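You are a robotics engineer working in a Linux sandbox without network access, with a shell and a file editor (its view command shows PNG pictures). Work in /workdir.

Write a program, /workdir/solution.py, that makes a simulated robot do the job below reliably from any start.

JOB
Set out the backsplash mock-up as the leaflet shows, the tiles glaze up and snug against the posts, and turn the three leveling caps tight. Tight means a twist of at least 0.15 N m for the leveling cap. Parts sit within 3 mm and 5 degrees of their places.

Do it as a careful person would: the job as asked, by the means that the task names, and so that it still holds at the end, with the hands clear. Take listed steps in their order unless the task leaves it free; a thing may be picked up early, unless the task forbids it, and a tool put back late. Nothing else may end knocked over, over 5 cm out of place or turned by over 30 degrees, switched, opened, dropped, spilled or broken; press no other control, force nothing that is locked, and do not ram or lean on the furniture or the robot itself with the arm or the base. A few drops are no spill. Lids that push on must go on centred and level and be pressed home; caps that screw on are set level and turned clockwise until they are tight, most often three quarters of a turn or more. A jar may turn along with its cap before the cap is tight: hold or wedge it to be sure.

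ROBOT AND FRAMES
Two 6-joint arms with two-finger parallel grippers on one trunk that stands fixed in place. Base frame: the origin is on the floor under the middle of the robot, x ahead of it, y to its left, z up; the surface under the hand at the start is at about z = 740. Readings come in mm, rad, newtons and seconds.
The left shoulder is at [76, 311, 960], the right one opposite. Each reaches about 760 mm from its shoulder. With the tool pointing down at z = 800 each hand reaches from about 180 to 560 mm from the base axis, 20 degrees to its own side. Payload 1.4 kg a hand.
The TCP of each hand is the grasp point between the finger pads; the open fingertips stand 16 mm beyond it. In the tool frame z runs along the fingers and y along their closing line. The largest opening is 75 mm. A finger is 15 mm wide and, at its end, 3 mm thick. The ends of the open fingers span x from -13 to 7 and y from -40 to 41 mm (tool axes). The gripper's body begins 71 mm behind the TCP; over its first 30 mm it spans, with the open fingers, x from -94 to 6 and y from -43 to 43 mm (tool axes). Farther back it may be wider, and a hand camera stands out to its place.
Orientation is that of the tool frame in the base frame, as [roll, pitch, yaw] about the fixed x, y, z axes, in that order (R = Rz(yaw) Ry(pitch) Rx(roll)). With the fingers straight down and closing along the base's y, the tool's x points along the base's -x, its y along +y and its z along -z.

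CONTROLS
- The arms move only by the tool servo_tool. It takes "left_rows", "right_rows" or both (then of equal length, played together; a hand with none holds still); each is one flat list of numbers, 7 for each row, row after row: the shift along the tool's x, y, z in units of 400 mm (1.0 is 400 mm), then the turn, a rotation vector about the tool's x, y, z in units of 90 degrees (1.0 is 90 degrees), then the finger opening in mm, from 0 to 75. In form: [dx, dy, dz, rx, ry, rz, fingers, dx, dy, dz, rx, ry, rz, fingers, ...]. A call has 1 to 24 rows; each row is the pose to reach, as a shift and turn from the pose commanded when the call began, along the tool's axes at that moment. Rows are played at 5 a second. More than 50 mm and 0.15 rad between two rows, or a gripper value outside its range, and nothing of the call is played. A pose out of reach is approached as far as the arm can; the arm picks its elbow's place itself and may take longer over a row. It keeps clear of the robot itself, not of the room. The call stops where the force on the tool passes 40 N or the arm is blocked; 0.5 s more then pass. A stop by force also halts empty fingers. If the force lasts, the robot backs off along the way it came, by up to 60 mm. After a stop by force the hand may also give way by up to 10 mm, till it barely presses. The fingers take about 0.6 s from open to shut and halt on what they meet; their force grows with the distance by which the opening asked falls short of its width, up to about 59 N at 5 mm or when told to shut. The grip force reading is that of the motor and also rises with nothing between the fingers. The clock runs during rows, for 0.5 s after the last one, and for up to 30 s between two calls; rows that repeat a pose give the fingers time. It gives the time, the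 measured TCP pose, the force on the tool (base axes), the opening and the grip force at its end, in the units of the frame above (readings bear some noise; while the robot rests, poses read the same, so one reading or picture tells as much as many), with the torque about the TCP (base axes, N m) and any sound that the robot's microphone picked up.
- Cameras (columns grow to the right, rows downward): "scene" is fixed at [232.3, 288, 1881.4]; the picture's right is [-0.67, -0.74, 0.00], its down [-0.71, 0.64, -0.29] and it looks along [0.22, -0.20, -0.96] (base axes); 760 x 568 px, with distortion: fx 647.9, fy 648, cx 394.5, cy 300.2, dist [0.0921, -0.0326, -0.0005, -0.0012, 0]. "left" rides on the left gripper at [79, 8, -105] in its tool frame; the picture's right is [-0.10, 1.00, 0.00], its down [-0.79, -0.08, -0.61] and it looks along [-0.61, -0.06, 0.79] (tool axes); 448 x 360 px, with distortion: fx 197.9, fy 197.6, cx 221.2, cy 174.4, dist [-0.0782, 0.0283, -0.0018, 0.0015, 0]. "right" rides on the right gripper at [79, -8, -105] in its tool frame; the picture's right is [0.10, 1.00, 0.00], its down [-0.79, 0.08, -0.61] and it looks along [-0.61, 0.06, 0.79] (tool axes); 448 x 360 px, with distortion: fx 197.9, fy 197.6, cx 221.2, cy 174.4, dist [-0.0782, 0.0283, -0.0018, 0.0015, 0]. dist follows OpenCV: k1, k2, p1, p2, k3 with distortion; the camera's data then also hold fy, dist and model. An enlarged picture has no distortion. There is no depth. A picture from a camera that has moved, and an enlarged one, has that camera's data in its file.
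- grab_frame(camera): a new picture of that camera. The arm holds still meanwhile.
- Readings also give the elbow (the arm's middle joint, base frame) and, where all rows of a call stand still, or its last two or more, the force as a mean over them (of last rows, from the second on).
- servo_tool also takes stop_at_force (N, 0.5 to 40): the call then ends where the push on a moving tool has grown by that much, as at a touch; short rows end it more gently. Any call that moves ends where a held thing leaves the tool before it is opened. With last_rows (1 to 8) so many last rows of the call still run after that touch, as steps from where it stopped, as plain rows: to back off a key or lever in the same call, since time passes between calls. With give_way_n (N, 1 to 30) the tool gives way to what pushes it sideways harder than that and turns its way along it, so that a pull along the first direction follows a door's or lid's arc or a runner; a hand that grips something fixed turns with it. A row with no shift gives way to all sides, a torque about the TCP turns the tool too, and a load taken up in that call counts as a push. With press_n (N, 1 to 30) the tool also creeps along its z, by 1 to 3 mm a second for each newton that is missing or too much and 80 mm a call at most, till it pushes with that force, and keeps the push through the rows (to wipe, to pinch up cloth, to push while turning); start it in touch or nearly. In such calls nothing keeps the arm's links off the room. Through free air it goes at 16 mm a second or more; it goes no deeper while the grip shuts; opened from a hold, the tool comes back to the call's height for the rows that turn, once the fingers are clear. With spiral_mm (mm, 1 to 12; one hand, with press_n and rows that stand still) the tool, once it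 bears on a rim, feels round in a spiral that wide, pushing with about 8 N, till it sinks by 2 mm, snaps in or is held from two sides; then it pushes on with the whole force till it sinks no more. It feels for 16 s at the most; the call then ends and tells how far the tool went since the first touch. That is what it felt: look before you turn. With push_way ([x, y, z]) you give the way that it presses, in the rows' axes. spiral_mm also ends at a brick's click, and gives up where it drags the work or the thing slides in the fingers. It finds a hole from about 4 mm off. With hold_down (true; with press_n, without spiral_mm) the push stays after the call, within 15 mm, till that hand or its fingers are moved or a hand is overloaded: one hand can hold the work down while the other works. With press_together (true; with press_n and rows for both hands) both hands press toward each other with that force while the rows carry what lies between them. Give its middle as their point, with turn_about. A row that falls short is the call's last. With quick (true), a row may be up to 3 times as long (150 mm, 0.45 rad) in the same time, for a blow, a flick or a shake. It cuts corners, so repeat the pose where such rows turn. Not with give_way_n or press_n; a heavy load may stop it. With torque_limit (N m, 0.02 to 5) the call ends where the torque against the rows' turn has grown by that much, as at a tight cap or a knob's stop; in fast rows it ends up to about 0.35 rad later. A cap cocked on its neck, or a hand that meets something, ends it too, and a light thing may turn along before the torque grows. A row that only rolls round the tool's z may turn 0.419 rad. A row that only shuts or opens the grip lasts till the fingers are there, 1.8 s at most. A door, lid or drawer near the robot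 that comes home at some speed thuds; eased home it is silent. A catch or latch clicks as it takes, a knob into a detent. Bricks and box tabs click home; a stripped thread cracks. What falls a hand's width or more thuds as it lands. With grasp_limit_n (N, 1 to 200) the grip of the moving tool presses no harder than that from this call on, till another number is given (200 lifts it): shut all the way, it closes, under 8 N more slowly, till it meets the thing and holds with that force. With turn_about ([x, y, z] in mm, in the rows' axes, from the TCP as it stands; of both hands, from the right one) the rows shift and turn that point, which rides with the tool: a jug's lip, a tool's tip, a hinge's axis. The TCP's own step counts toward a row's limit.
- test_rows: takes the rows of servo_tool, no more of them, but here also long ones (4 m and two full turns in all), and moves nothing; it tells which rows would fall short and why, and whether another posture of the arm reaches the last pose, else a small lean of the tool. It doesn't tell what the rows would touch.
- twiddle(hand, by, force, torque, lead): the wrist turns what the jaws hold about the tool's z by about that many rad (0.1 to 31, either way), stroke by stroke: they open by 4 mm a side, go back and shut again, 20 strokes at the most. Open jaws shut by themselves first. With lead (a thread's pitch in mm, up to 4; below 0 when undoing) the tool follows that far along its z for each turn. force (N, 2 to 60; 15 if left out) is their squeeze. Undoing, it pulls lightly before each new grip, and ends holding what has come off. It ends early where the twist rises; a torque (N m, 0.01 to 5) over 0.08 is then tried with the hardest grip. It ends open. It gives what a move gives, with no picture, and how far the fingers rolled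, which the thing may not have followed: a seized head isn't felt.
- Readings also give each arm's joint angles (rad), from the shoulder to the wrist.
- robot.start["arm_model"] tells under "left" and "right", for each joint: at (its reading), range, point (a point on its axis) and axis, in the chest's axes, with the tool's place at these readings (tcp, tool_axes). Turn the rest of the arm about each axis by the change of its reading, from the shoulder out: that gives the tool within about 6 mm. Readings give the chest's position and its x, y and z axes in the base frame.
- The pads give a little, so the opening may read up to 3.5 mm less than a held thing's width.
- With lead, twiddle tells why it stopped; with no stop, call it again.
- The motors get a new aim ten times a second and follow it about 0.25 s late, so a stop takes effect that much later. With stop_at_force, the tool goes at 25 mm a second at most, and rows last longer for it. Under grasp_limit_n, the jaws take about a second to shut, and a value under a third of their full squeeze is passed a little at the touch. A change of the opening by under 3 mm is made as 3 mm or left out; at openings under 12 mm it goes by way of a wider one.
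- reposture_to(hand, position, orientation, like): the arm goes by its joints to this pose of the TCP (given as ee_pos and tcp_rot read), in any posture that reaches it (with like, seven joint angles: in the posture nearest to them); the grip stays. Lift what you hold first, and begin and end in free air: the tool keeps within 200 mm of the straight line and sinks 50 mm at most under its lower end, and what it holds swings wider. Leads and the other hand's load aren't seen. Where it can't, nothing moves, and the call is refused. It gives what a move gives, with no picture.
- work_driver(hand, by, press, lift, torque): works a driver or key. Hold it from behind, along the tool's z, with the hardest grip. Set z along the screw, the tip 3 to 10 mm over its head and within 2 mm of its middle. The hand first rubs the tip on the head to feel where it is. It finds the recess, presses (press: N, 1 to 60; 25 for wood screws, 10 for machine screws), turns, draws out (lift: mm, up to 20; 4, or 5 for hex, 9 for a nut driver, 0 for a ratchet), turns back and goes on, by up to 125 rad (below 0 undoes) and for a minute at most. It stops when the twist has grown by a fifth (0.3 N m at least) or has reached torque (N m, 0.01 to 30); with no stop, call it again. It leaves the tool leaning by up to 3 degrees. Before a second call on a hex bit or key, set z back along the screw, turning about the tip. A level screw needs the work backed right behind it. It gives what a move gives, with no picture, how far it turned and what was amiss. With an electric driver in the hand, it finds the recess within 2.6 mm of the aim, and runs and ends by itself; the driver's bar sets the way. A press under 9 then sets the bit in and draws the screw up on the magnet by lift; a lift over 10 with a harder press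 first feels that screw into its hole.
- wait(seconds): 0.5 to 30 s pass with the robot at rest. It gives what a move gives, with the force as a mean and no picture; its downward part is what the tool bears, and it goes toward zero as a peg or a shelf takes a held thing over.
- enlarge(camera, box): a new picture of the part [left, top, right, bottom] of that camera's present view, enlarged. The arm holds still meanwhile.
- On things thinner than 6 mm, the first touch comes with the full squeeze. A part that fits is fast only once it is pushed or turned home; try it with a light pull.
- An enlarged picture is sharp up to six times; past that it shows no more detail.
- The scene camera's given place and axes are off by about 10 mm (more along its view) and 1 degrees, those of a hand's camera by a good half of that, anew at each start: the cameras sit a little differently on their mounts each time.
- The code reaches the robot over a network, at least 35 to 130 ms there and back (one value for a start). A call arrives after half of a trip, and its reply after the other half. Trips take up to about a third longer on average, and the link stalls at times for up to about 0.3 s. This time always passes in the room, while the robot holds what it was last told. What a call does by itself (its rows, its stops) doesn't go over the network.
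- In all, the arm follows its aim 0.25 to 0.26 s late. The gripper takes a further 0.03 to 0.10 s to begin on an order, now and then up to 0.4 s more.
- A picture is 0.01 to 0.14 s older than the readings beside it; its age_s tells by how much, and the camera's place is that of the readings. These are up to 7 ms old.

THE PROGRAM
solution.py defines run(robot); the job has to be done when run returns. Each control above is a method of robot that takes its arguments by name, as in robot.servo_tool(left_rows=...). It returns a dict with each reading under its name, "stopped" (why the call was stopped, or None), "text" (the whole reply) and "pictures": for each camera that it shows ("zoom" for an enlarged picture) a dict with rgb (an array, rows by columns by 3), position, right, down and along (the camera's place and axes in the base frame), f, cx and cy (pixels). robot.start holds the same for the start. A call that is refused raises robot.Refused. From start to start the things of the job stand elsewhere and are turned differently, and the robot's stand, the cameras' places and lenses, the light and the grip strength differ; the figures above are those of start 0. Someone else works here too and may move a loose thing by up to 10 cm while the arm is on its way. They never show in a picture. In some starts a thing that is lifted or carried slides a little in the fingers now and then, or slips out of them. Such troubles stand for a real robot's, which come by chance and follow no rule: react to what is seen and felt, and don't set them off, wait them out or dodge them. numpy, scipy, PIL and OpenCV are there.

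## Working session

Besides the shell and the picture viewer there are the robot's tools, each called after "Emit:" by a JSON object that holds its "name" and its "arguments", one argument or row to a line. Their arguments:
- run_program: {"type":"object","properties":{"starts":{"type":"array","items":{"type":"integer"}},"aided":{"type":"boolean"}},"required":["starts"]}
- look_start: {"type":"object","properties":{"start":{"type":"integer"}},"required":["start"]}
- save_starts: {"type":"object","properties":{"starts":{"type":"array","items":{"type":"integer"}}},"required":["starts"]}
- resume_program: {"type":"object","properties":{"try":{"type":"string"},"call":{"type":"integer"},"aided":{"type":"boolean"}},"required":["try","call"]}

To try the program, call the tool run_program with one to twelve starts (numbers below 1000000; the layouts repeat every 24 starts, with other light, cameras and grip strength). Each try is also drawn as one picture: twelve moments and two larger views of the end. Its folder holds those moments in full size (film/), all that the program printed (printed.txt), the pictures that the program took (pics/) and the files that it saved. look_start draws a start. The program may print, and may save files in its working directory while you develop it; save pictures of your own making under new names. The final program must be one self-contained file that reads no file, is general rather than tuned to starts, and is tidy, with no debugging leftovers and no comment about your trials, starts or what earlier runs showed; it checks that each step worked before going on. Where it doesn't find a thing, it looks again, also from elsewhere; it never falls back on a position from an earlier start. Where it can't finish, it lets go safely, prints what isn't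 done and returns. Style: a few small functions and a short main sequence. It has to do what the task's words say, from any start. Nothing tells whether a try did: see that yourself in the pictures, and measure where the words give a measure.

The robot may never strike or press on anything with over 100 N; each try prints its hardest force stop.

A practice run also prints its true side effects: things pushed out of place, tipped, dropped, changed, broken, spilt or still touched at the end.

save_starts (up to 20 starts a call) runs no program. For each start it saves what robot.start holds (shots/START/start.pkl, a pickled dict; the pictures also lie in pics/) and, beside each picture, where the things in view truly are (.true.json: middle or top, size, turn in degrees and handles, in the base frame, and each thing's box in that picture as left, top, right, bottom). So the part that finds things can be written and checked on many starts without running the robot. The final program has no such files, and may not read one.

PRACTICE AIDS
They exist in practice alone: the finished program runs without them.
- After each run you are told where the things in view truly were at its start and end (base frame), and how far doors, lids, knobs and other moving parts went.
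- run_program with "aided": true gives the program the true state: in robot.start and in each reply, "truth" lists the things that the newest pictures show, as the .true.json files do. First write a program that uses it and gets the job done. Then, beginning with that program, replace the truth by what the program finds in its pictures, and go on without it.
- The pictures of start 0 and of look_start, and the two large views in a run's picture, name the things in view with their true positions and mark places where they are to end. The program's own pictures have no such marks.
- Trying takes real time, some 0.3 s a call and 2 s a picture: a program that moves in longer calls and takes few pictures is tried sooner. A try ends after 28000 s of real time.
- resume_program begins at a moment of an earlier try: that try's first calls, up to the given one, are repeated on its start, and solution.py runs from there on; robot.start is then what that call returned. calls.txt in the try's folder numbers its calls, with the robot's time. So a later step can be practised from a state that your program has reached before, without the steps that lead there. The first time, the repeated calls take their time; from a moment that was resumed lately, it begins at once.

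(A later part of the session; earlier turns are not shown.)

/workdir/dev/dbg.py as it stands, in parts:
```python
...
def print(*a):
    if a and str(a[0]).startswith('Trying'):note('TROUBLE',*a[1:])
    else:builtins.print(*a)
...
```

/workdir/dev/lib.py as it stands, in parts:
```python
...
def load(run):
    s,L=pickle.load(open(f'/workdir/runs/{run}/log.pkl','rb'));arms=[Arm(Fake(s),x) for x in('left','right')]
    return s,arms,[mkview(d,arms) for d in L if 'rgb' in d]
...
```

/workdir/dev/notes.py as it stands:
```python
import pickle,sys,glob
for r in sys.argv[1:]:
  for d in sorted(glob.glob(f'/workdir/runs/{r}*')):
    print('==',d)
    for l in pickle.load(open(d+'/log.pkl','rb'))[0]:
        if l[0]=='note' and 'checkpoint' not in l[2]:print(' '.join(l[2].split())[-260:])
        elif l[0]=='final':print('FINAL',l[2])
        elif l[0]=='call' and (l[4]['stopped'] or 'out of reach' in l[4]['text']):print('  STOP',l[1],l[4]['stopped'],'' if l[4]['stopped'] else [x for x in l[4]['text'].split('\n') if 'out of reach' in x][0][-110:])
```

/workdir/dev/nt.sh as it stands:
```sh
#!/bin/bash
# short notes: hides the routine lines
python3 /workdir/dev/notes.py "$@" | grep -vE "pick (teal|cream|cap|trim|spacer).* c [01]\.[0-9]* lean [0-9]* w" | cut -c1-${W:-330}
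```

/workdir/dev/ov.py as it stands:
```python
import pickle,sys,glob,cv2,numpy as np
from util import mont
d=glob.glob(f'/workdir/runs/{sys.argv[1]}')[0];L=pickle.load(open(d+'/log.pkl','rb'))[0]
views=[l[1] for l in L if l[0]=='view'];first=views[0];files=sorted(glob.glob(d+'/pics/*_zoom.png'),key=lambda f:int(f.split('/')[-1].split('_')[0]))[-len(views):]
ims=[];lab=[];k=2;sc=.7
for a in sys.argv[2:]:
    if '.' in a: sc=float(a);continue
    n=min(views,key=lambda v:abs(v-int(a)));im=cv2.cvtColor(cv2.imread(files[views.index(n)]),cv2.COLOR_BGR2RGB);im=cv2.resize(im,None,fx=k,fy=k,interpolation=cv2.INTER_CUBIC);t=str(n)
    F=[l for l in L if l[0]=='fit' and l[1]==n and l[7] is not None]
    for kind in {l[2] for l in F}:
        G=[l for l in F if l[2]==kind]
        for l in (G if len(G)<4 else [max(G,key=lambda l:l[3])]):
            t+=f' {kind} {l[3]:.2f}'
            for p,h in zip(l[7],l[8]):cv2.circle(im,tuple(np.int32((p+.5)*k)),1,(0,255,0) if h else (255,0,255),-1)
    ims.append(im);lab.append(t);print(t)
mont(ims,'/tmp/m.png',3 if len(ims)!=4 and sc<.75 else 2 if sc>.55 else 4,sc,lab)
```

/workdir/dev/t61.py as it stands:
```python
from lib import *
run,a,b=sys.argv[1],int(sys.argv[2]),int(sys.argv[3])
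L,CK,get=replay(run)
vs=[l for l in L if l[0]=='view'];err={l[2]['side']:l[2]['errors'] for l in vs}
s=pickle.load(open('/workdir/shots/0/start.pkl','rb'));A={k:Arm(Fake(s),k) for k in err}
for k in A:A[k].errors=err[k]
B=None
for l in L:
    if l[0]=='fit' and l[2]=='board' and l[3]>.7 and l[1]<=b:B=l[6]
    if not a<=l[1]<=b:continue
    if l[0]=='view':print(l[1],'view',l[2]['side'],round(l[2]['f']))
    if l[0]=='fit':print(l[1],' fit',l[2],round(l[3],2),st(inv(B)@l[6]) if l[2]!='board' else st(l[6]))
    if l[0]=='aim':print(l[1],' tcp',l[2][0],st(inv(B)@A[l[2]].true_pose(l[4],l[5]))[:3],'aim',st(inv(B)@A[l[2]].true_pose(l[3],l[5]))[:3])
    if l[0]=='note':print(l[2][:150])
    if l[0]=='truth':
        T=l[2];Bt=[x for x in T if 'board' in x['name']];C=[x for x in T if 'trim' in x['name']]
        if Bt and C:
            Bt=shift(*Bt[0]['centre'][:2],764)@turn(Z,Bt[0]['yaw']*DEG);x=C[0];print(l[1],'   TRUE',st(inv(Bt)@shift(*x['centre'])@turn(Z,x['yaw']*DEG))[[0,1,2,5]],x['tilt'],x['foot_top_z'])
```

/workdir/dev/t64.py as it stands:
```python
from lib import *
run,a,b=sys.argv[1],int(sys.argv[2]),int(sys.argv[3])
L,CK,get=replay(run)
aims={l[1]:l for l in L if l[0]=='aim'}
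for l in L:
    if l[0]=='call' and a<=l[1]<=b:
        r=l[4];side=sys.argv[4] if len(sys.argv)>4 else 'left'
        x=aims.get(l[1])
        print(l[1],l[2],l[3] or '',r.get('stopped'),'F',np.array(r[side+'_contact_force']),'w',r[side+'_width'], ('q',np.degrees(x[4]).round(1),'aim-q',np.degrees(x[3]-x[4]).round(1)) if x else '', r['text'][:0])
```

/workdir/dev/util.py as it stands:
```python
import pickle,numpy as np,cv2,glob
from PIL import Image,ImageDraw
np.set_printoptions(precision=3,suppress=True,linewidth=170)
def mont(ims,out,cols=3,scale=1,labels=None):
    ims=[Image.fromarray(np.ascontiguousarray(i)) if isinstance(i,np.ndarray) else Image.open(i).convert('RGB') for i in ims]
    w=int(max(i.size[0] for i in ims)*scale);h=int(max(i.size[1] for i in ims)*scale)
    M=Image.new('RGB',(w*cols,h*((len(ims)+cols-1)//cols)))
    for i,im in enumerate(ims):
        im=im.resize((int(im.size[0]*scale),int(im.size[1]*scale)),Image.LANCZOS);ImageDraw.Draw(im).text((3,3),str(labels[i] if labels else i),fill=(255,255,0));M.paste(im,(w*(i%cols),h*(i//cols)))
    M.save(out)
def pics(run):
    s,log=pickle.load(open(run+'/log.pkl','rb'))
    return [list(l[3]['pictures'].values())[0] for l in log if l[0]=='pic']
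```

View /tmp/m.png

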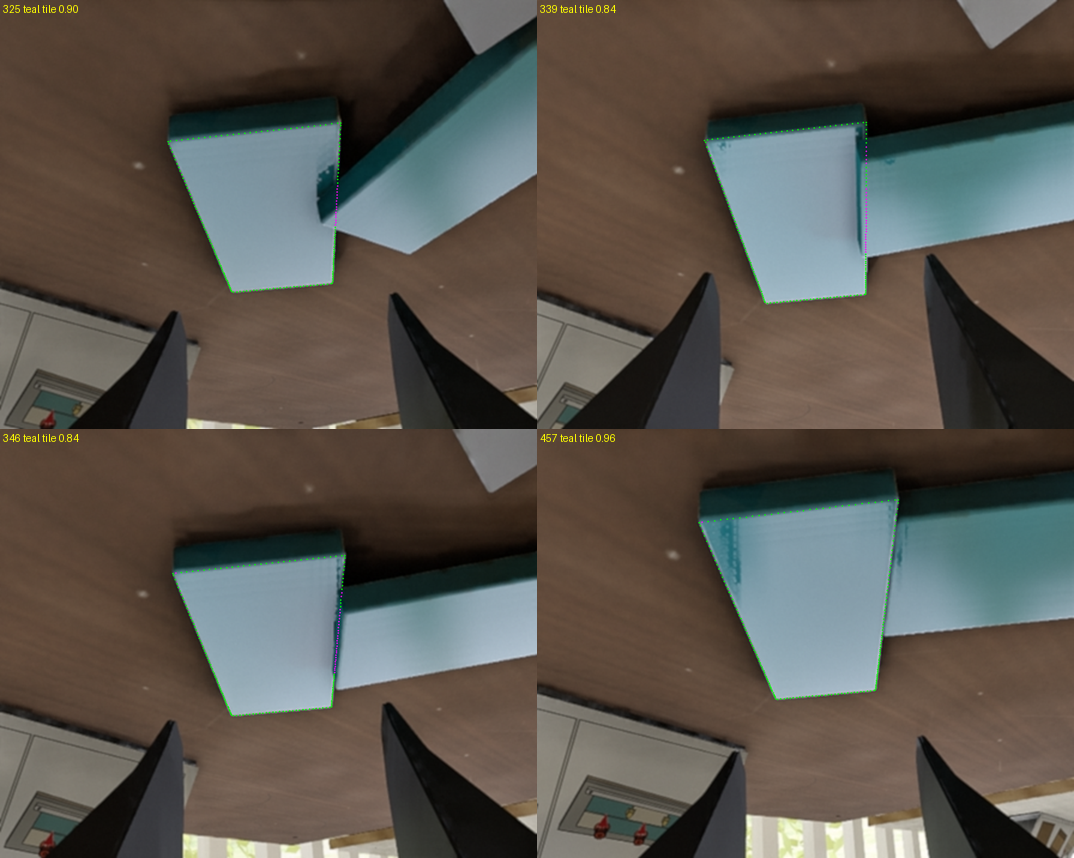

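```bash
cd /workdir/dev; python3 notes.py 054_start96 | grep -E "spacer" | head -8 | cut -c1-170; python3 t61.py 054_start96 466 512 | cut -c1-130 | grep -v "fit teal\|fit cream"; python3 t64.py 054_start96 484 497 right | sed 's/array//g' | cut -c1-200; python3 ov.py 054_start96 480 485 499 570 0.6
```

```text
[467 t841] examine spacer True [ 698.1 -265. ] vs exp [ 7.9 -2. -27.9]
[477 t874] pick spacer r c 0.08 lean 10 w 11.30 [ 1.2 0. -0.5 0. -0.7 0. ]
[603 t1034] inspect spacer [ 52. -30.] [ 6.9 0.5 0.1 -0.2] true-me None
[615 t1062] TROUBLE the spacer is not in the fingers
[617 t1065] examine spacer True [ 691.7 -282.1] vs exp [-1.5 22.5 -2.5]
[617 t1065] plan_righting spacer 8.16 tilt 43 to 50
[639 t1107] TROUBLE the spacer is not in the fingers
[646 t1126] examine spacer True [ 701.9 -268.3] vs exp [ -0.8 -15.4 11.3]
466  tcp r [294.03 216.37  45.23] aim [285.81 216.2   47.98]
467 view right 744
467  fit spacer 0.95 [ 282.23  233.59  -20.2    -0.01    0.6  -113.66]
467  fit spacer 0.36 [281.77 243.77 -24.48   0.16  -0.39 -57.11]
467  fit spacer 0.52 [281.29 238.55 -23.3    0.28  -0.41 -25.53]
467  fit spacer 0.32 [281.12 239.62 -22.29  -0.09  -0.25  -6.37]
467  fit spacer 0.94 [282.26 233.48 -20.14   0.51   0.06  65.97]
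467  fit spacer 0.95 [282.24 233.54 -20.17   0.53   0.03  66.18]
467  fit spacer 0.35 [289.74 237.56 -20.68  36.75 -30.59 -75.68]
467  fit spacer 0.35 [290.09 247.37 -23.09  37.55 -28.65 -70.8 ]
467  fit spacer 0.23 [284.75 251.66 -21.96  43.41  -8.92 -21.69]
467  fit spacer 0.47 [278.34 255.3  -21.11  43.87   2.46   7.11]
467  fit spacer 0.47 [276.3  257.47 -21.78  43.51   7.15  17.55]
467  fit spacer 0.34 [271.69 242.26 -21.63  39.04  23.51  58.97]
467  fit spacer 0.38 [270.13 248.77 -22.95  30.12  39.93  99.76]
467  fit spacer 0.22 [270.73 244.55 -22.34  25.11  46.81 116.01]
467  fit spacer 0.43 [275.16 241.03 -22.07  12.12  59.21 146.27]
467  fit spacer 0.43 [ 281.77  237.83  -22.28    4.48  -65.16 -160.8 ]
467  fit spacer 0.26 [ 283.61  237.7   -22.24   13.35  -58.55 -144.33]
467  fit spacer 0.48 [ 287.18  250.98  -25.33   28.7   -43.18 -106.86]
467  fit spacer 0.25 [294.22 246.11 -10.77  82.04 -79.49 -59.79]
467  fit spacer 0.18 [290.42 246.86 -11.58  95.76 -53.33 -39.98]
467  fit spacer 0.44 [278.71 259.98  -9.95 105.9    0.2    0.44]
467  fit spacer 0.44 [277.95 259.46  -8.54 105.7    5.5    4.4 ]
467  fit spacer 0.44 [275.43 258.43  -9.36 104.57  18.55  14.66]
467  fit spacer 0.29 [267.77 247.65  -7.9   92.17  61.08  46.45]
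467  fit spacer 0.3 [269.43 243.32 -11.64  79.62  82.74  62.27]
467  fit spacer 0.34 [268.42 232.63 -10.7   52.9  111.76  84.57]
467  fit spacer 0.26 [275.6  234.41 -10.07  26.89 130.8   98.52]
467  fit spacer 0.46 [ 281.37  235.77  -11.57   11.71 -139.11 -104.74]
467  fit spacer 0.47 [ 288.15  233.37  -11.19   43.15 -120.17  -90.65]
467  fit spacer 0.3 [292.64 239.5   -8.96  66.28 -99.72 -74.97]
467  fit spacer 0.38 [278.13 256.72  -9.68  68.03  77.45 -60.74]
467  fit spacer 0.42 [274.67 256.85  -9.83  52.08  85.47 -46.36]
467  fit spacer 0.38 [265.42 247.38 -10.11  18.69  94.77 -16.67]
467  fit spacer 0.26 [266.93 241.28 -11.66  -6.82  95.93   6.05]
467  fit spacer 0.37 [271.32 240.16 -11.37 -30.13  92.6   26.73]
467  fit spacer 0.39 [276.17 236.77 -13.39 -62.15  80.83  55.13]
467  fit spacer 0.47 [280.81 236.54 -11.37 -79.54  70.02  70.84]
467  fit spacer 0.56 [ 286.78  238.79  -12.01 -103.85   48.81   92.36]
467  fit spacer 0.39 [ 294.3   237.52   -9.66 -120.25   26.34  107.69]
467  fit spacer 0.41 [ 293.9   240.99  -10.57 -127.75   14.01  113.99]
467  fit spacer 0.27 [ 293.26  253.14  -11.24  117.64   30.57 -105.04]
467  fit spacer 0.37 [287.01 257.98 -12.86  94.31  57.86 -84.21]
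[467 t841] examine spacer True [ 698.1 -265. ] vs exp [  7.9  -2.  -27.9]
468  tcp r [ 446.08 -108.22   48.82] aim [ 443.07 -107.32   48.39]
469 view right 715
469  fit spacer 0.54 [ 437.15 -132.83  -20.3     0.09   -0.1  -108.77]
469  fit spacer 0.54 [ 437.15 -132.83  -20.28    0.1    -0.07 -108.71]
469  fit spacer 0.95 [ 437.18 -133.11  -19.35    0.21   -1.29  -18.92]
469  fit spacer 0.95 [ 437.18 -133.12  -19.46    0.01   -1.34  -18.89]
469  fit spacer 0.94 [ 437.13 -132.88  -20.33   -0.16   -0.04  -18.71]
469  fit spacer 0.28 [ 438.8  -133.74  -22.97   -0.06   -0.17   49.78]
469  fit spacer 0.45 [ 445.99 -133.65  -23.32   30.74  -41.13 -101.49]
469  fit spacer 0.46 [ 446.   -133.65  -23.29   30.73  -41.14 -101.28]
469  fit spacer 0.67 [ 440.29 -123.81  -21.89   43.44   -7.59  -17.62]
469  fit spacer 0.69 [ 440.23 -123.79  -21.92   43.48   -7.21  -17.35]
469  fit spacer 0.71 [ 440.18 -123.78  -21.87   43.53   -7.    -17.14]
469  fit spacer 0.47 [ 428.72 -127.7   -22.86   38.85   25.01   62.6 ]
469  fit spacer 0.47 [ 428.68 -127.64  -23.08   38.79   25.15   62.96]
469  fit spacer 0.44 [ 427.87 -127.68  -23.6    38.24   26.87   67.7 ]
469  fit spacer 0.31 [ 431.77 -139.8   -22.34   18.09   53.98  134.02]
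469  fit spacer 0.5 [ 433.86 -143.02  -20.59    8.71   61.09  151.07]
469  fit spacer 0.44 [ 434.88 -139.34  -20.84    7.48   62.99  156.86]
469  fit spacer 0.43 [ 447.01 -134.25  -22.94   29.36  -42.14 -104.42]
469  fit spacer 0.34 [ 451.25 -135.24   -9.64   72.6   -92.73  -69.46]
469  fit spacer 0.35 [ 447.36 -132.56  -10.64   72.51  -92.58  -69.49]
469  fit spacer 0.23 [ 446.52 -122.89  -10.92   97.37  -49.24  -36.73]
469  fit spacer 0.41 [ 439.26 -122.61   -9.31  105.18  -11.12   -7.34]
469  fit spacer 0.27 [ 435.69 -124.19   -9.6   106.04    0.86    0.03]
469  fit spacer 0.26 [ 427.99 -125.52  -10.82   93.72   57.52   43.47]
469  fit spacer 0.31 [ 427.9  -127.56   -9.54   91.34   62.61   47.28]
469  fit spacer 0.27 [ 423.17 -130.38   -9.98   82.22   78.49   59.31]
469  fit spacer 0.64 [ 432.74 -142.5    -7.84   27.48  129.49   97.64]
469  fit spacer 0.53 [ 432.78 -142.55   -7.71   27.16  129.79   97.48]
469  fit spacer 0.45 [ 435.29 -143.52  -10.94    9.62  140.2   105.53]
469  fit spacer 0.26 [ 447.39 -138.51  -10.58   54.76 -111.1   -83.38]
469  fit spacer 0.32 [ 444.31 -120.96  -10.17  101.     51.59  -90.72]
469  fit spacer 0.35 [ 435.6  -118.93  -11.42   66.5    78.49  -59.74]
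469  fit spacer 0.34 [ 431.35 -118.05  -12.4    50.59   86.5   -45.1 ]
469  fit spacer 0.36 [ 430.68 -120.83  -11.66   50.59   87.17  -45.14]
469  fit spacer 0.35 [ 425.67 -137.3   -13.59  -24.82   94.36   22.21]
469  fit spacer 0.42 [ 425.63 -137.63  -13.15  -24.91   94.28   22.26]
469  fit spacer 0.38 [ 429.36 -147.01   -9.39  -44.98   88.3    39.29]
469  fit spacer 0.32 [ 436.   -148.78  -10.01  -76.94   72.     69.46]
469  fit spacer 0.35 [ 443.54 -142.83  -11.71  -94.46   57.93   85.22]
469  fit spacer 0.21 [ 452.65 -140.14  -11.39 -123.48   21.73  110.  ]
469  fit spacer 0.28 [ 448.49 -126.65  -11.92  118.71   28.49 -107.03]
469  fit spacer 0.28 [ 448.5  -126.28  -11.63  118.38   29.33 -106.57]
470  tcp r [ 438.85 -131.45   55.62] aim [ 435.22 -132.29   55.56]
471 view right 743
471  fit spacer 0.95 [ 434.51 -130.39  -18.07    0.3     0.41  -18.08]
472  tcp r [ 435.96 -131.17   27.04] aim [ 432.49 -129.65   27.93]
473  tcp r [ 435.62 -131.58   11.21] aim [ 432.58 -129.67   11.92]
474  tcp r [ 434.66 -131.18   11.29] aim [ 431.67 -129.84   12.14]
475  tcp r [ 433.44 -130.82   11.64] aim [ 431.04 -129.76   12.17]
476  tcp r [ 433.57 -130.99   11.64] aim [ 431.05 -129.73   12.17]
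477  tcp r [ 434.7  -130.25   37.36] aim [ 433.43 -130.86   36.68]
[477 t874] pick spacer r c 0.08 lean 10  w 11.30  [ 1.2  0.  -0.5  0.  -0.7  0. ]
479  tcp r [ 57.55 -27.94  49.9 ] aim [ 51.69 -31.07  53.39]
480 view right 616
480  fit spacer 0.93 [ 57.66 -25.53  19.76  -0.6   -0.32  89.31]
481 view right 187
481  fit board 0.98 [486.2   33.13 763.5    0.13   0.06 -94.32]
482 view right 339
[482 t880] find_joint [50.8 53.4]
483  tcp r [ 56.99 -28.33  43.88] aim [ 52.45 -31.81  43.96]
484  tcp r [ 53.89 -30.75  53.64] aim [ 49.37 -34.35  59.72]
485  tcp r [ 52.82 -30.13  43.87] aim [ 49.34 -34.42  43.71]
486 view right 187
486  fit board 0.98 [486.35  32.9  763.19   0.08   0.   -94.26]
487  tcp r [ 52.94 -30.29  44.62] aim [ 50.62 -32.42  44.06]
488  tcp r [ 52.26 -30.02  44.64] aim [ 50.29 -33.95  44.15]
489  tcp r [ 52.06 -31.53  44.38] aim [ 50.01 -34.29  44.18]
490  tcp r [ 51.07 -30.07  44.76] aim [ 49.24 -33.57  44.21]
491  tcp r [ 52.22 -30.81  45.  ] aim [ 50.28 -34.77  44.2 ]
492  tcp r [ 51.39 -29.62  44.01] aim [ 49.6  -34.35  44.24]
493  tcp r [ 51.27 -30.64  44.24] aim [ 49.5  -33.52  44.21]
494  tcp r [ 51.84 -30.27  43.21] aim [ 52.61 -37.62  29.69]
495  tcp r [ 51.91 -30.18  43.04] aim [ 54.32 -39.61  22.65]
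496  tcp r [ 51.88 -30.3   42.48] aim [ 56.7  -42.28  13.14]
497  tcp r [ 51.27 -30.49  43.86] aim [ 51.18 -35.31  36.52]
[497 t901] lower_into -3.64 [ 50.5 -28.9  13.6] [-0.6  0.7  0. ]
498  tcp r [ 57.2  -32.1   44.27] aim [ 51.88 -32.51  51.91]
499 view right 616
499  fit spacer 0.9 [ 57.42 -30.18  13.32  -1.31   0.05  89.67]
500 view right 187
500  fit board 0.98 [486.21  32.9  763.28   0.01   0.13 -94.27]
501 view right 339
[501 t902] find_joint [50.8 54.3]
502  tcp r [ 55.02 -28.98  44.18] aim [ 51.96 -32.98  44.45]
503 view right 187
503  fit board 0.98 [486.54  32.65 763.9    0.06   0.18 -94.29]
504  tcp r [ 54.95 -29.9   43.69] aim [ 51.1  -31.91  46.  ]
505  tcp r [ 53.25 -31.07  43.57] aim [ 50.26 -33.93  46.19]
506  tcp r [ 52.48 -31.92  44.09] aim [ 49.6  -33.73  46.17]
507  tcp r [ 52.19 -31.47  43.35] aim [ 49.6  -33.75  46.19]
508  tcp r [ 52.46 -31.82  42.9 ] aim [ 53.18 -37.83  31.03]
509  tcp r [ 52.41 -31.93  42.65] aim [ 54.77 -39.39  24.99]
510  tcp r [ 52.61 -31.63  42.03] aim [ 56.64 -41.87  16.92]
511  tcp r [ 52.38 -31.17  43.29] aim [ 51.67 -36.17  37.41]
[511 t916] lower_into -2.38 [ 51.6 -29.6  12.3] [-1.5  1.  -0.1]
512  tcp r [ 58.32 -30.47  44.61] aim [ 52.12 -32.91  52.59]
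484 servo_tool  None F [5.7 2.4 0. ] w 10.9 ('q', ([ 33.9,  56.1, -32.1,  61.9,  -4.8,  38.7]), 'aim-q', ([ 0.7, -1. ,  0.5, -0.1,  0.1, -0.1])) 
485 servo_tool  None F [-2.5 -0.7  0.5] w 10.9 ('q', ([ 34. ,  56. , -29.8,  58.9,  -4.9,  38.6]), 'aim-q', ([ 0.6, -0. ,  0.1,  0.1,  0.2, -0. ])) 
487 servo_tool  None F [-6.8 -3.5  0.3] w 10.9 ('q', ([ 33.8,  56.2, -30.2,  59.2,  -4.5,  38.3]), 'aim-q', ([ 0.3, -0.2,  0.5, -0.5,  0.1, -0.1])) 
488 servo_tool  None F [2.3 2.5 0.4] w 10.9 ('q', ([ 33.7,  56.1, -29.9,  58.9,  -4.2,  37.9]), 'aim-q', ([ 0.4, -0.1,  0.3,  0.2,  0.1,  0.1])) 
489 servo_tool  None F [-4.7 -2.6 -0.2] w 10.9 ('q', ([ 33.8,  56.1, -29.8,  59. ,  -3.9,  38. ]), 'aim-q', ([ 0.4, -0.1,  0.2,  0. ,  0. ,  0.1])) 
490 servo_tool  None F [-2.1 -0.1  0.6] w 10.9 ('q', ([ 33.7,  56.3, -30.3,  59. ,  -3.8,  38.1]), 'aim-q', ([ 0.4, -0.3,  0.6, -0.3, -0. ,  0. ])) 
491 servo_tool  None F [4.  2.5 0.1] w 10.9 ('q', ([ 33.7,  56.1, -30.1,  59.2,  -3.9,  37.8]), 'aim-q', ([ 0.5, -0.1,  0.5, -0. ,  0. ,  0.2])) 
492 servo_tool  None F [3.6 3.3 0.3] w 10.9 ('q', ([ 33.7,  56.1, -29.9,  58.6,  -3.9,  37.8]), 'aim-q', ([ 0.5, -0.2,  0.2,  0.4,  0.2,  0.1])) 
493 servo_tool  None F [ 4.   3.  -0.5] w 10.9 ('q', ([ 33.8,  56.1, -29.9,  58.8,  -3.8,  37.9]), 'aim-q', ([ 0.4, -0.1,  0.3,  0. ,  0. ,  0. ])) 
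494 servo_tool  None F [-5.4 -3.3  3.8] w 10.9 ('q', ([ 33.7,  56.5, -30.4,  59.1,  -3.8,  37.9]), 'aim-q', ([ 0.5,  1.3,  0.7, -0.3,  0.1,  0.1])) 
495 servo_tool  None F [-1.8 -1.1  7.4] w 10.9 ('q', ([ 33.7,  56.9, -31.2,  59.8,  -3.9,  37.9]), 'aim-q', ([ 0.5,  1.7,  1.5, -1. ,  0.1,  0. ])) 
496 servo_tool  None F [-2.5 -0.7  9.2] w 10.9 ('q', ([ 33.6,  56.9, -31. ,  59.7,  -3.7,  37.8]), 'aim-q', ([ 0.5,  3. ,  1.4, -0.9, -0.1,  0.1])) 
497 servo_tool  None F [7.1 5.4 3.3] w 10.9 ('q', ([ 33.8,  56.6, -30.8,  59.5,  -3.7,  37.9]), 'aim-q', ([ 0.4,  0.3,  1.1, -0.7, -0. ,  0. ])) 
480 spacer 0.93
486 board 0.98
499 spacer 0.90
569 teal tile 0.48 teal tile 0.94 cream tile 0.96
```

View /tmp/m.png

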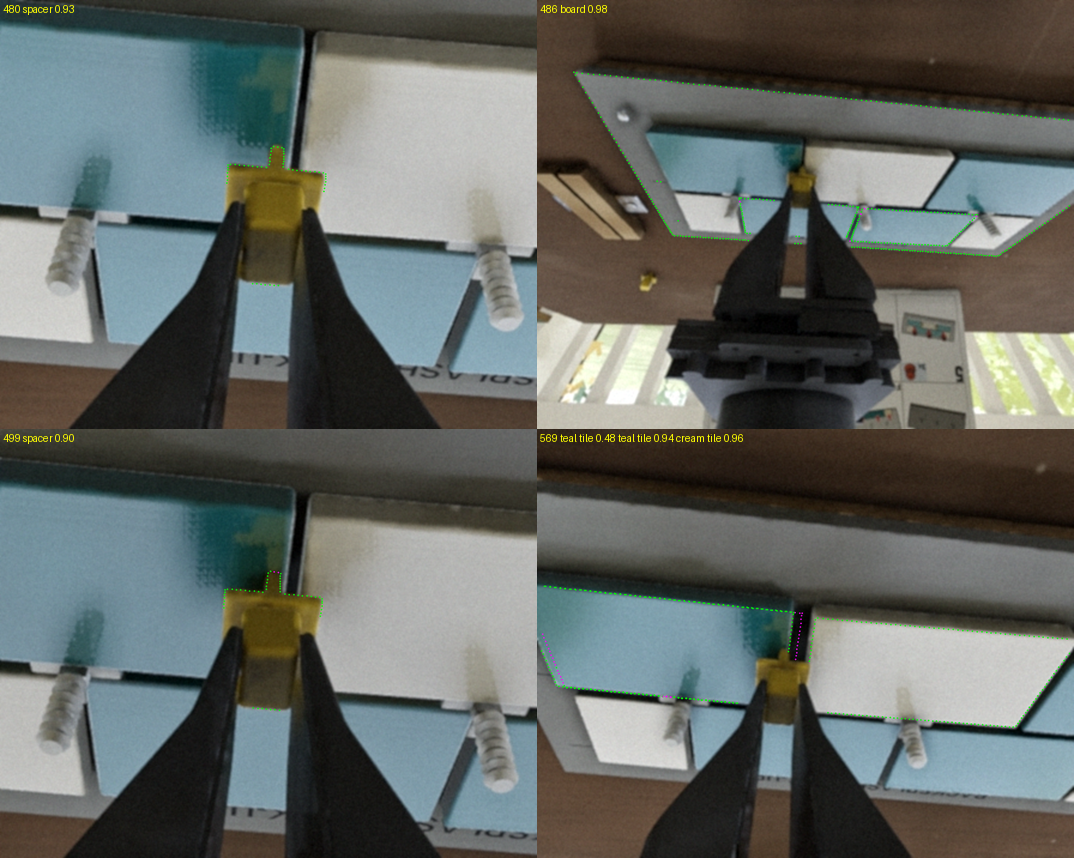

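```bash
cd /workdir/dev; cat > t66.py <<'E'
from lib import *
# aim - q after travel moves (calls just before a view), per run and arm
for d in sorted(sum([glob.glob(f'/workdir/runs/{r}*') for r in sys.argv[1:]],[])):
    L=pickle.load(open(d+'/log.pkl','rb'))[0];out={'left':[],'right':[]};last=None
    for l in L:
        if l[0]=='aim':last=l
        if l[0]=='view' and last and l[1]-last[1]<=2 and last[2]==l[2]['side']:
            out[last[2]].append((last[1],np.degrees(last[3]-last[4])));last=None
    for s in out:
        D=np.array([x[1] for x in out[s]]);N=[x[0] for x in out[s]]
        if len(sys.argv)==2 and 'start' in sys.argv[1]:
            for i in range(0,len(D),5):print(s,N[i],np.median(D[i:i+5],0))
        else:
            M=np.array([np.median(D[i:i+7],0) for i in range(0,len(D)-6)]);print(d[14:],s[0],np.abs(M).max(0),end='   ' if s=='left' else '\n')
E
python3 t66.py 054_start96 | grep right; python3 t66.py 050 051 054; grep -n "reposture" ../runs/054_start96/calls.txt | head -20
```

```text
right 18 [-0.01 -0.05 -0.3   0.04 -0.18  0.06]
right 28 [-0.04 -0.11  0.03 -0.07 -0.1  -0.04]
right 38 [-0.02 -0.08 -0.15  0.31 -0.07  0.02]
right 48 [-0.03 -0.15 -0.09 -0.04  0.07  0.05]
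right 207 [ 0.01 -0.3  -0.05 -0.2  -0.02  0.07]
right 436 [ 0.49 -0.59  0.37 -0.18  0.31  0.12]
right 463 [ 0.58 -0.29  0.19  0.01  0.4   0.01]
right 485 [ 0.52 -0.42  0.37 -0.36  0.16  0.1 ]
right 530 [ 0.5  -0.85  0.23 -0.35  0.16  0.02]
right 576 [ 0.5  -0.99  1.01 -0.63  0.27  0.17]
right 641 [ 0.36 -0.69  0.74 -0.28  0.34  0.  ]
right 665 [ 0.36 -0.24  0.39 -0.1   0.22  0.25]
right 688 [ 0.34 -0.51  0.6  -0.41  0.16 -0.02]
right 712 [ 0.44 -0.17 -0.01 -0.01  0.04  0.18]
right 736 [ 0.36 -0.51  0.26 -0.1   0.2   0.16]
right 746 [ 0.41 -0.39  0.38 -0.05  0.19  0.32]
right 769 [ 0.55 -0.18  0.19 -0.08  0.2  -0.05]
right 793 [ 0.36 -0.19  0.43 -0.18  0.14  0.15]
right 817 [ 0.34 -0.46  0.54 -0.31  0.18  0.12]
right 840 [ 0.46 -0.37  0.57 -0.28  0.16  0.13]
right 864 [ 0.53 -0.36  0.04  0.01 -0.01  0.25]
right 875 [ 0.53 -0.41  0.9  -0.2   0.15  0.44]
050_start71 l [0.1  0.55 0.7  0.56 0.28 0.16]   050_start71 r [0.14 0.4  0.69 0.43 0.27 0.13]
050_start72 l [0.13 0.63 0.62 0.58 0.19 0.21]   050_start72 r [0.42 0.34 0.73 0.29 0.3  0.2 ]
050_start73 l [0.34 0.59 0.59 0.32 0.2  0.23]   050_start73 r [0.23 0.26 0.48 0.41 0.23 0.2 ]
050_start74 l [0.2  0.41 0.33 0.33 0.18 0.18]   050_start74 r [0.13 0.44 0.63 0.33 0.2  0.17]
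050_start76 l [0.13 0.57 0.53 0.23 0.17 0.17]   050_start76 r [0.2  0.52 0.6  0.41 0.19 0.26]
050_start77 l [0.14 0.22 0.68 0.43 0.25 0.19]   050_start77 r [0.17 0.27 0.7  0.51 0.37 0.22]
050_start78 l [0.18 0.51 0.68 0.3  0.25 0.23]   050_start78 r [0.22 0.49 0.52 0.36 0.47 0.24]
050_start79 l [0.34 0.79 1.   0.83 0.23 0.14]   050_start79 r [0.13 0.41 0.67 0.35 0.28 0.13]
050_start80 l [0.15 0.41 0.37 0.67 0.26 0.21]   050_start80 r [0.18 0.42 0.53 0.36 0.24 0.17]
050_start81 l [0.17 0.3  1.08 0.47 0.22 0.25]   050_start81 r [0.23 0.41 0.98 0.76 0.24 0.31]
050_start82 l [0.11 0.58 0.65 0.45 0.28 0.21]   050_start82 r [0.18 0.18 0.73 0.42 0.23 0.2 ]
050_start83 l [0.12 0.48 0.51 0.41 0.22 0.15]   050_start83 r [0.16 0.45 0.55 0.35 0.28 0.17]
051_start103 l [0.29 0.49 0.66 0.33 0.12 0.26]   051_start103 r [0.12 0.44 1.01 0.53 0.25 0.21]
051_start84 l [0.31 1.44 2.24 1.19 0.31 0.26]   051_start84 r [0.22 0.42 0.69 0.37 0.17 0.21]
051_start85 l [0.6  0.61 0.75 0.5  0.17 0.29]   051_start85 r [0.28 0.8  0.57 0.85 0.3  0.25]
051_start86 l [0.25 0.42 1.17 0.63 0.2  0.18]   051_start86 r [0.22 0.32 0.63 0.41 0.14 0.23]
051_start87 l [0.07 0.32 0.29 0.45 0.42 0.21]   051_start87 r [0.19 0.32 0.46 0.24 0.22 0.21]
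051_start88 l [0.25 0.64 0.97 0.7  0.17 0.27]   051_start88 r [0.22 0.41 1.12 0.54 0.41 0.36]
051_start89 l [0.12 0.36 0.4  0.52 0.28 0.19]   051_start89 r [0.26 0.76 0.58 0.36 0.34 0.19]
051_start91 l [0.15 0.4  0.35 0.31 0.29 0.2 ]   051_start91 r [0.14 0.4  0.58 0.38 0.32 0.26]
051_start92 l [0.1  0.41 0.45 0.22 0.22 0.22]   051_start92 r [0.09 0.33 0.63 0.57 0.23 0.14]
051_start93 l [0.12 0.46 0.4  0.34 0.3  0.37]   051_start93 r [0.14 0.42 0.8  0.72 0.18 0.28]
051_start94 l [0.1  0.32 0.47 0.3  0.14 0.1 ]   051_start94 r [0.14 0.45 0.72 0.59 0.37 0.21]
051_start99 l [0.2  0.27 0.85 0.41 0.19 0.17]   051_start99 r [0.19 0.46 0.41 0.33 0.32 0.16]
054_start100 l [0.15 0.38 0.66 0.26 0.41 0.23]   054_start100 r [0.18 0.55 0.56 0.3  0.3  0.25]
054_start101 l [0.42 1.28 0.86 1.14 0.57 0.46]   054_start101 r [0.21 0.34 0.6  0.36 0.3  0.2 ]
054_start102 l [0.13 0.44 0.56 0.52 0.33 0.2 ]   054_start102 r [0.15 0.28 0.53 0.35 0.12 0.11]
054_start104 l [0.19 0.59 0.62 0.55 0.32 0.29]   054_start104 r [0.3  1.71 1.01 0.83 0.94 0.23]
054_start105 l [0.16 0.6  0.86 0.47 0.19 0.23]   054_start105 r [0.2  0.36 0.48 0.34 0.29 0.14]
054_start106 l [0.11 0.48 0.35 0.34 0.35 0.17]   054_start106 r [0.09 0.3  0.27 0.14 0.14 0.14]
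054_start109 l [0.18 0.56 0.75 0.67 0.23 0.18]   054_start109 r [0.15 0.5  0.69 0.35 0.22 0.22]
054_start111 l [0.24 0.33 0.78 0.49 0.36 0.08]   054_start111 r [0.19 0.34 0.51 1.1  0.28 0.37]
054_start95 l [0.13 0.55 0.67 0.65 0.21 0.13]   054_start95 r [0.18 0.27 0.45 0.3  0.17 0.15]
054_start96 l [0.16 0.44 0.48 0.37 0.23 0.21]   054_start96 r [0.57 0.94 1.01 0.59 0.41 0.32]
054_start97 l [0.17 0.57 0.41 0.45 0.22 0.22]   054_start97 r [0.19 0.71 0.55 0.36 0.24 0.21]
054_start98 l [0.09 0.45 0.45 0.38 0.14 0.17]   054_start98 r [0.16 0.44 0.45 0.31 0.37 0.17]
2:2 2.4 s reposture_to
5:5 8.8 s reposture_to
301:301 568.0 s reposture_to
315:315 590.8 s reposture_to
```

```bash
cd /workdir/dev; for r in ../runs/05[014]_*; do echo -n "$(basename $r): "; python3 notes.py $(basename $r) | grep -E "lower_into|find_joint" | awk '/find_joint/{j=1;next} j{printf "%s ",$4; j=0}'; echo; done
```

```text
050_start71: 2.82 -2.27 -1.22 -0.63 -0.89 4.54 
050_start72: 3.93 3.47 
050_start73: -1.67 -1.03 3.68 -0.19 4.80 
050_start74: 2.84 4.64 0.84 1.03 1.46 0.92 1.01 2.49 3.53 
050_start76: 3.75 3.63 
050_start77: 2.94 -1.19 5.61 
050_start78: 4.38 4.06 5.82 2.96 5.36 
050_start79: 4.47 -0.92 -0.75 5.20 
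050_start80: -2.40 -2.00 -1.98 5.53 3.64 -1.39 -1.66 -1.66 3.61 -1.01 4.86 
050_start81: 3.25 3.50 3.28 4.53 
050_start82: -1.30 -1.74 -1.37 3.22 -2.26 -2.23 -2.21 3.12 
050_start83: 3.74 4.74 -0.47 4.21 
051_start103: 5.48 -0.87 4.56 
051_start84: -2.29 4.68 -0.99 -1.27 2.81 5.28 4.88 5.73 5.64 6.43 5.41 
051_start85: -2.28 -2.06 -1.12 -1.58 5.83 -2.77 -1.58 3.80 3.29 4.09 
051_start86: 6.24 5.12 4.42 6.18 
051_start87: -1.70 4.06 3.82 
051_start88: 4.33 -0.43 -0.34 3.80 5.76 
051_start89: 4.78 6.04 5.69 4.67 5.89 
051_start91: 4.74 -0.27 4.38 3.31 4.71 6.01 2.66 2.80 
051_start92: 4.04 6.08 
051_start93: 4.92 5.76 
051_start94: 5.55 3.54 
051_start99: 3.39 -1.65 4.96 
054_start100: -0.54 3.75 3.25 5.80 5.45 
054_start101: 3.92 -2.11 -1.62 5.94 
054_start102: -1.80 3.24 4.18 4.53 
054_start104: 5.39 7.46 3.75 4.91 3.20 
054_start105: 3.67 6.34 3.15 2.66 5.37 4.55 4.18 
054_start106: -2.08 -1.13 -1.53 3.25 
054_start109: 
054_start111: 4.81 3.57 
054_start95: 4.43 -1.74 -3.02 -2.12 -1.83 -1.65 -1.58 -1.28 -2.08 3.91 3.17 
054_start96: -3.64 -2.38 -2.43 -1.19 -1.56 3.84 
054_start97: 4.22 4.13 
054_start98: 4.80 4.37 4.38 3.26 
```

```bash
cd /workdir/dev; W=170 ./nt.sh 054_start106 | tail -42 | head -34; for r in ../runs/05[014]_*; do python3 notes.py $(basename $r) | grep -A1 -B1 -E "drag (teal|cream|half)" | grep -E "inspect|drag" | sed 's/true-me None//' | cut -c1-90 | paste - - - | cut -c1-250; done | grep inspect | head -40
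```

```text
[72 t129] boletetetetecrhahatrspspcacacabl
[103 t196] inspect teal tile [-52. 27.] [-0.4 0.1 0.1 0.1] true-me None
[129 t248] inspect teal tile [52. 27.] [ 0.2 0.9 -0.4 -0.2] true-me None
[143 t279] pick half tile r c 2.27 lean 5 stage w 47.00 exp 48 [-0.7 -0. -0.2 0. -0.4 0. ]
[160 t324] pick half tile l c 0.27 lean 5 w 49.00 exp 50 [ 0.4 0. -1.3 0. -0. 0. ]
[176 t350] inspect half tile [-130. 27.] [-0.7 -0.2 0.4 0.4] true-me None
[186 t373] pick half tile r c 0.60 lean 40 w 48.70 exp 50 [-1.6 0. -0.3 0. -0.3 0. ]
[189 t380] held [0.93] [-1.7 -0.3 0.2 0.1 0. 0. ]
[205 t406] inspect half tile [130. 27.] [ 0.2 -0.5 0.1 -0.4] true-me None
[220 t443] held [0.95] [-1.6 0.3 1. -0.1 -0.5 0.5]
[231 t458] inspect cream tile [ 0. -27.] [ 0.1 -20.2 0. 0. ] true-me None
[241 t473] push [0 1] [('l', 63)]
[244 t476] inspect cream tile [ 0. -27.] [-0.9 0.1 -0. -0.2] true-me None
[252 t488] push [1. 0.] [('l', 18)]
[255 t491] inspect cream tile [ 0. -27.] [-0.4 -0. -0. -0.2] true-me None
[276 t526] inspect teal tile [-104. -27.] [ -5.2 -20.5 -0.1 -0.2] true-me None
[284 t539] push [0 1] [('l', 61)]
[287 t543] inspect teal tile [-104. -27.] [-6.4 -0. -0. 0.1] true-me None
[295 t554] push [1. 0.] [('l', 29)]
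[298 t556] inspect teal tile [-104. -27.] [-0.2 -0.4 0.1 -0.3] true-me None
[307 t576] held [0.93] [-1.8 -0.1 -0.6 0.1 -1. -0.9]
[320 t594] inspect teal tile [104. -27.] [ 5.1 -19.7 -0. 0.1] true-me None
[330 t617] push [0 1] [('r', 64)]
[333 t621] inspect teal tile [104. -27.] [ 5.7 -0.6 0. -0.6] true-me None
[345 t641] push [-1. 0.] [('r', 29)]
[348 t643] inspect teal tile [104. -27.] [-0.1 -0.6 0.1 -0.5] true-me None
[350 t648] examine spacer True [ 720.7 -315. ] vs exp [-2. 9.3 1.9]
[365 t697] find_joint [49.7 53.7]
[375 t712] lower_into -2.08 [ 52.5 -29.4 12.1] [-0.1 0.2 -0.2]
[379 t714] find_joint [49.6 53.7]
[388 t726] lower_into -1.13 [ 52.8 -29.1 11.1] [-0. -0.2 0.1]
[392 t728] find_joint [49.6 53.7]
[401 t741] lower_into -1.53 [ 52.4 -30.4 11.5] [-0.8 0.2 -0. ]
[405 t743] find_joint [48.8 53.8]
[106 t210] inspect teal tile [-52. 27.] [-0.9 4.3 -0. 0.3] 	[121 t240] drag teal tile l to [521.3 -4.1] got [513.4 -4.2]	[124 t244] inspect teal tile [-52. 27.] [-1. 0. 0. 0.4] 
[186 t374] inspect half tile [-130. 27.] [-2.6 1.3 0.2 0.1] 	[196 t394] drag half tile l to [512.8 70.9] got [506.3 67.4]	[199 t399] inspect half tile [-130. 27.] [-1.1 0.3 0.2 1.1] 
[210 t429] drag half tile r to [ 580.2 -463.7] got [ 574.1 -468.7]	[410 t789] inspect teal tile [104. -27.] [-0.6 -0.9 0.2 -0.3] 	[419 t805] drag teal tile r to [ 483. -167.6] got [ 484. -186.5]
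[422 t807] inspect teal tile [104. -27.] [ 0.1 -0.9 0.3 -0.4] 		
[189 t371] inspect half tile [-130. 27.] [-0.4 -0.2 0.3 -0.5] 	[202 t407] drag half tile r to [ 599.8 -397.3] got [ 594.4 -400.3]	
[104 t197] inspect teal tile [-52. 27.] [-1.1 1.3 0.1 0.4] 	[113 t216] drag teal tile l to [490.7 17.1] got [481.3 19.7]	[116 t221] inspect teal tile [-52. 27.] [-1.1 0.6 0.2 -0.2] 
[179 t354] inspect half tile [-130. 27.] [-0.7 1. 0.3 -0.2] 	[188 t371] drag half tile l to [492.4 92. ] got [489.4 88.6]	[191 t375] inspect half tile [-130. 27.] [-0.5 0.7 0.3 -0.2] 
[314 t591] inspect teal tile [-104. -27.] [-0.3 0.6 -0.1 -0.2] 	[323 t614] drag teal tile l to [539.6 246.5] got [532.5 247.3]	
[360 t678] inspect teal tile [-104. -27.] [ 1.3 -0.6 0. 0.4] 	[371 t700] drag teal tile r to [470.9 -19.6] got [469. -13.7]	[374 t704] inspect cream tile [ 0. -27.] [-0.6 -0.4 -0.1 -0.5] 
[109 t211] inspect teal tile [-52. 27.] [-1.2 3.3 0. 0.7] 	[120 t235] drag teal tile l to [493.8 -27. ] got [486.2 -25.5]	[123 t240] inspect teal tile [-52. 27.] [-1.3 1.2 -0. 0.7] 
[320 t621] inspect teal tile [-104. -27.] [ 0.4 0.5 -0.1 0.7] 	[329 t644] drag teal tile l to [532.6 225.3] got [523.3 229.2]	[362 t710] inspect teal tile [104. -27.] [-0.8 0.2 -0.1 -0.1] 
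[372 t728] drag teal tile r to [ 447.1 -187.8] got [ 442.2 -199.5]	[378 t736] inspect teal tile [104. -27.] [11.3 -1.3 -0.1 -0.1] 	
[105 t200] inspect teal tile [-52. 27.] [-1. 1.3 0. 0.6] 	[116 t224] drag teal tile l to [498.5 -37.8] got [491.4 -37.7]	[119 t228] inspect teal tile [-52. 27.] [-0.9 0.7 0. -0. ] 
[174 t337] inspect half tile [-130. 27.] [-0.3 1.1 -0. -0. ] 	[183 t354] drag half tile r to [496.5 36.3] got [491.3 32.6]	[186 t355] inspect half tile [-130. 27.] [-0. -0.2 0.2 0.1] 
[195 t381] drag half tile r to [ 614.9 -441.9] got [ 608.2 -440.5]	[249 t479] drag half tile r to [ 710.9 -416.9] got [ 704.7 -428.2]	[384 t730] inspect teal tile [-104. -27.] [ 0.1 -0.2 0. 0.4] 
[103 t199] inspect teal tile [-52. 27.] [-0.7 1.8 0.1 0.6] 	[112 t216] drag teal tile l to [485.8 142.1] got [474.2 140.3]	[115 t219] inspect teal tile [-52. 27.] [-0.6 0.2 0.1 0.2] 
[213 t418] inspect half tile [130. 27.] [ 1.5 -0.2 0.2 -0.5] 	[224 t440] drag half tile r to [491.8 -38.4] got [491. -40.5]	[227 t445] inspect half tile [130. 27.] [ 0.8 -0.5 0.2 -0.7] 
[458 t818] inspect teal tile [-104. -27.] [-0.3 0.4 0.1 0.7] 	[467 t834] drag teal tile l to [433. 195.7] got [422.4 212.8]	[470 t837] inspect cream tile [ 0. -27.] [-1.7 -0.1 -0.1 0.3] 
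[108 t204] inspect teal tile [-52. 27.] [-0.7 1.7 0.1 1.3] 	[117 t222] drag teal tile l to [565.5 64.9] got [559.5 65.2]	[120 t227] inspect teal tile [-52. 27.] [-0.8 0.5 -0. 0.7] 
[217 t428] inspect half tile [-130. 27.] [-0.7 1.2 0.2 0.3] 	[228 t451] drag half tile l to [571.5 139.5] got [564.7 137. ]	[231 t455] inspect half tile [-130. 27.] [-0.4 0.7 0.2 -0.1] 
[357 t677] inspect teal tile [-104. -27.] [-1.5 -0.2 0.3 0.1] 	[368 t702] drag teal tile l to [545.8 476.1] got [541.8 473.7]	
[339 t636] inspect teal tile [104. -27.] [-0.6 0.1 0.2 -0.1] 	[354 t665] drag teal tile r to [467.6 -34.6] got [464. -38.2]	[357 t670] inspect teal tile [104. -27.] [-0.5 0.6 0.1 -0.1] 
[367 t691] drag teal tile r to [468.6 -34.3] got [463.9 -38.3]	[370 t696] inspect teal tile [104. -27.] [ 0.5 0.3 0.1 -0.1] 	
[106 t198] inspect teal tile [-52. 27.] [-1.1 3. -0.1 0.7] 	[117 t222] drag teal tile l to [523.3 -20.3] got [517.4 -20.3]	[120 t227] inspect teal tile [-52. 27.] [-1.3 0.3 -0. -0.2] 
[195 t385] inspect half tile [-130. 27.] [-0.4 1.7 0.1 -0.7] 	[204 t404] drag half tile l to [533.4 54.5] got [530.8 55.5]	[207 t409] inspect half tile [-130. 27.] [-0.3 1.3 0.2 -0.8] 
[218 t431] drag half tile l to [532.1 53.3] got [527. 54.5]	[221 t436] inspect half tile [-130. 27.] [-0.3 1.2 0.1 -0.9] 	[233 t467] drag half tile r to [ 564.5 -502.7] got [ 560.4 -503.2]
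[168 t333] inspect half tile [-130. 27.] [-0.8 0. 0.3 0.1] 	[182 t372] drag half tile r to [ 615.3 -442.2] got [ 606.8 -448.8]	[218 t433] inspect half tile [130. 27.] [ 1.5 -0.1 0.2 0.2] 
[229 t453] drag half tile r to [ 508.5 -218.4] got [ 505.1 -215.9]	[232 t456] inspect half tile [130. 27.] [ 0.4 -1.3 -0. -0.9] 	[346 t663] inspect teal tile [-104. -27.] [-0.8 0. -0. 0.4] 
[136 t262] inspect teal tile [52. 27.] [ 0.3 1.2 0.2 -0.7] 	[145 t280] drag teal tile r to [501.5 -46.9] got [495.8 -48.2]	[148 t285] inspect teal tile [52. 27.] [ 0.3 -0.3 0.2 -0.3] 
[203 t408] inspect half tile [-130. 27.] [-0.9 1.7 0.2 0. ] 	[214 t428] drag half tile l to [497.9 131.6] got [496.7 131.9]	[217 t430] inspect half tile [-130. 27.] [-0.2 1.3 0.3 -0.1] 
[226 t445] drag half tile l to [497.5 131.5] got [496.8 132.3]	[229 t447] inspect half tile [-130. 27.] [-0.2 1.4 0.3 -0.1] 	[347 t662] inspect teal tile [-104. -27.] [-0.1 -1. -0.2 0.9] 
[357 t687] drag teal tile l to [534.6 433.7] got [528.9 434.6]	[405 t773] inspect teal tile [104. -27.] [-0.5 -0.5 -0.2 -0.3] 	[414 t788] drag teal tile r to [ 451.5 -102.4] got [ 447.2 -116.4]
[417 t790] inspect teal tile [104. -27.] [ 8.6 -1.9 -0.3 -0.6] 		
[106 t204] inspect teal tile [-52. 27.] [-0.9 1.4 0.1 1.4] 	[114 t220] drag teal tile l to [502.7 46.3] got [501.8 47.7]	[117 t225] inspect teal tile [-52. 27.] [-0.9 0.7 0.2 1.3] 
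[105 t195] inspect teal tile [-52. 27.] [-0.9 0.9 -0. 0. ] 	[114 t214] drag teal tile l to [513.6 -19.4] got [508. -20.5]	[117 t219] inspect teal tile [-52. 27.] [-0.9 0.5 -0.1 0. ] 
[181 t351] inspect half tile [-130. 27.] [-0.7 1.8 0.1 -0.1] 	[192 t374] drag half tile l to [507.4 55.8] got [501.4 55.4]	[195 t379] inspect half tile [-130. 27.] [-0.6 1.1 0.2 -0.4] 
[330 t627] inspect teal tile [-104. -27.] [ 0.6 0.3 -0.2 -0.1] 	[339 t646] drag teal tile l to [457.5 27. ] got [449.6 48.6]	[348 t665] inspect teal tile [-104. -27.] [-5.1 -0.6 0.2 -0.4] 
[428 t818] inspect teal tile [-104. -27.] [ 1.7 -0.8 -0. -0.4] 	[439 t840] drag teal tile r to [455.7 26.6] got [452.4 33.5]	[442 t844] inspect cream tile [ 0. -27.] [-0.3 -0.2 -0.2 -0.3] 
[210 t416] inspect half tile [-130. 27.] [-1.1 1.5 -0.4 0.2] 	[220 t438] drag half tile r to [508.4 20.5] got [505.6 16. ]	[223 t442] inspect half tile [-130. 27.] [-0.5 1. -0.2 0.1] 
[342 t655] inspect teal tile [-104. -27.] [-0.5 0.1 -0. -0.5] 	[354 t681] drag teal tile l to [548.8 339.6] got [538.7 338.6]	
```

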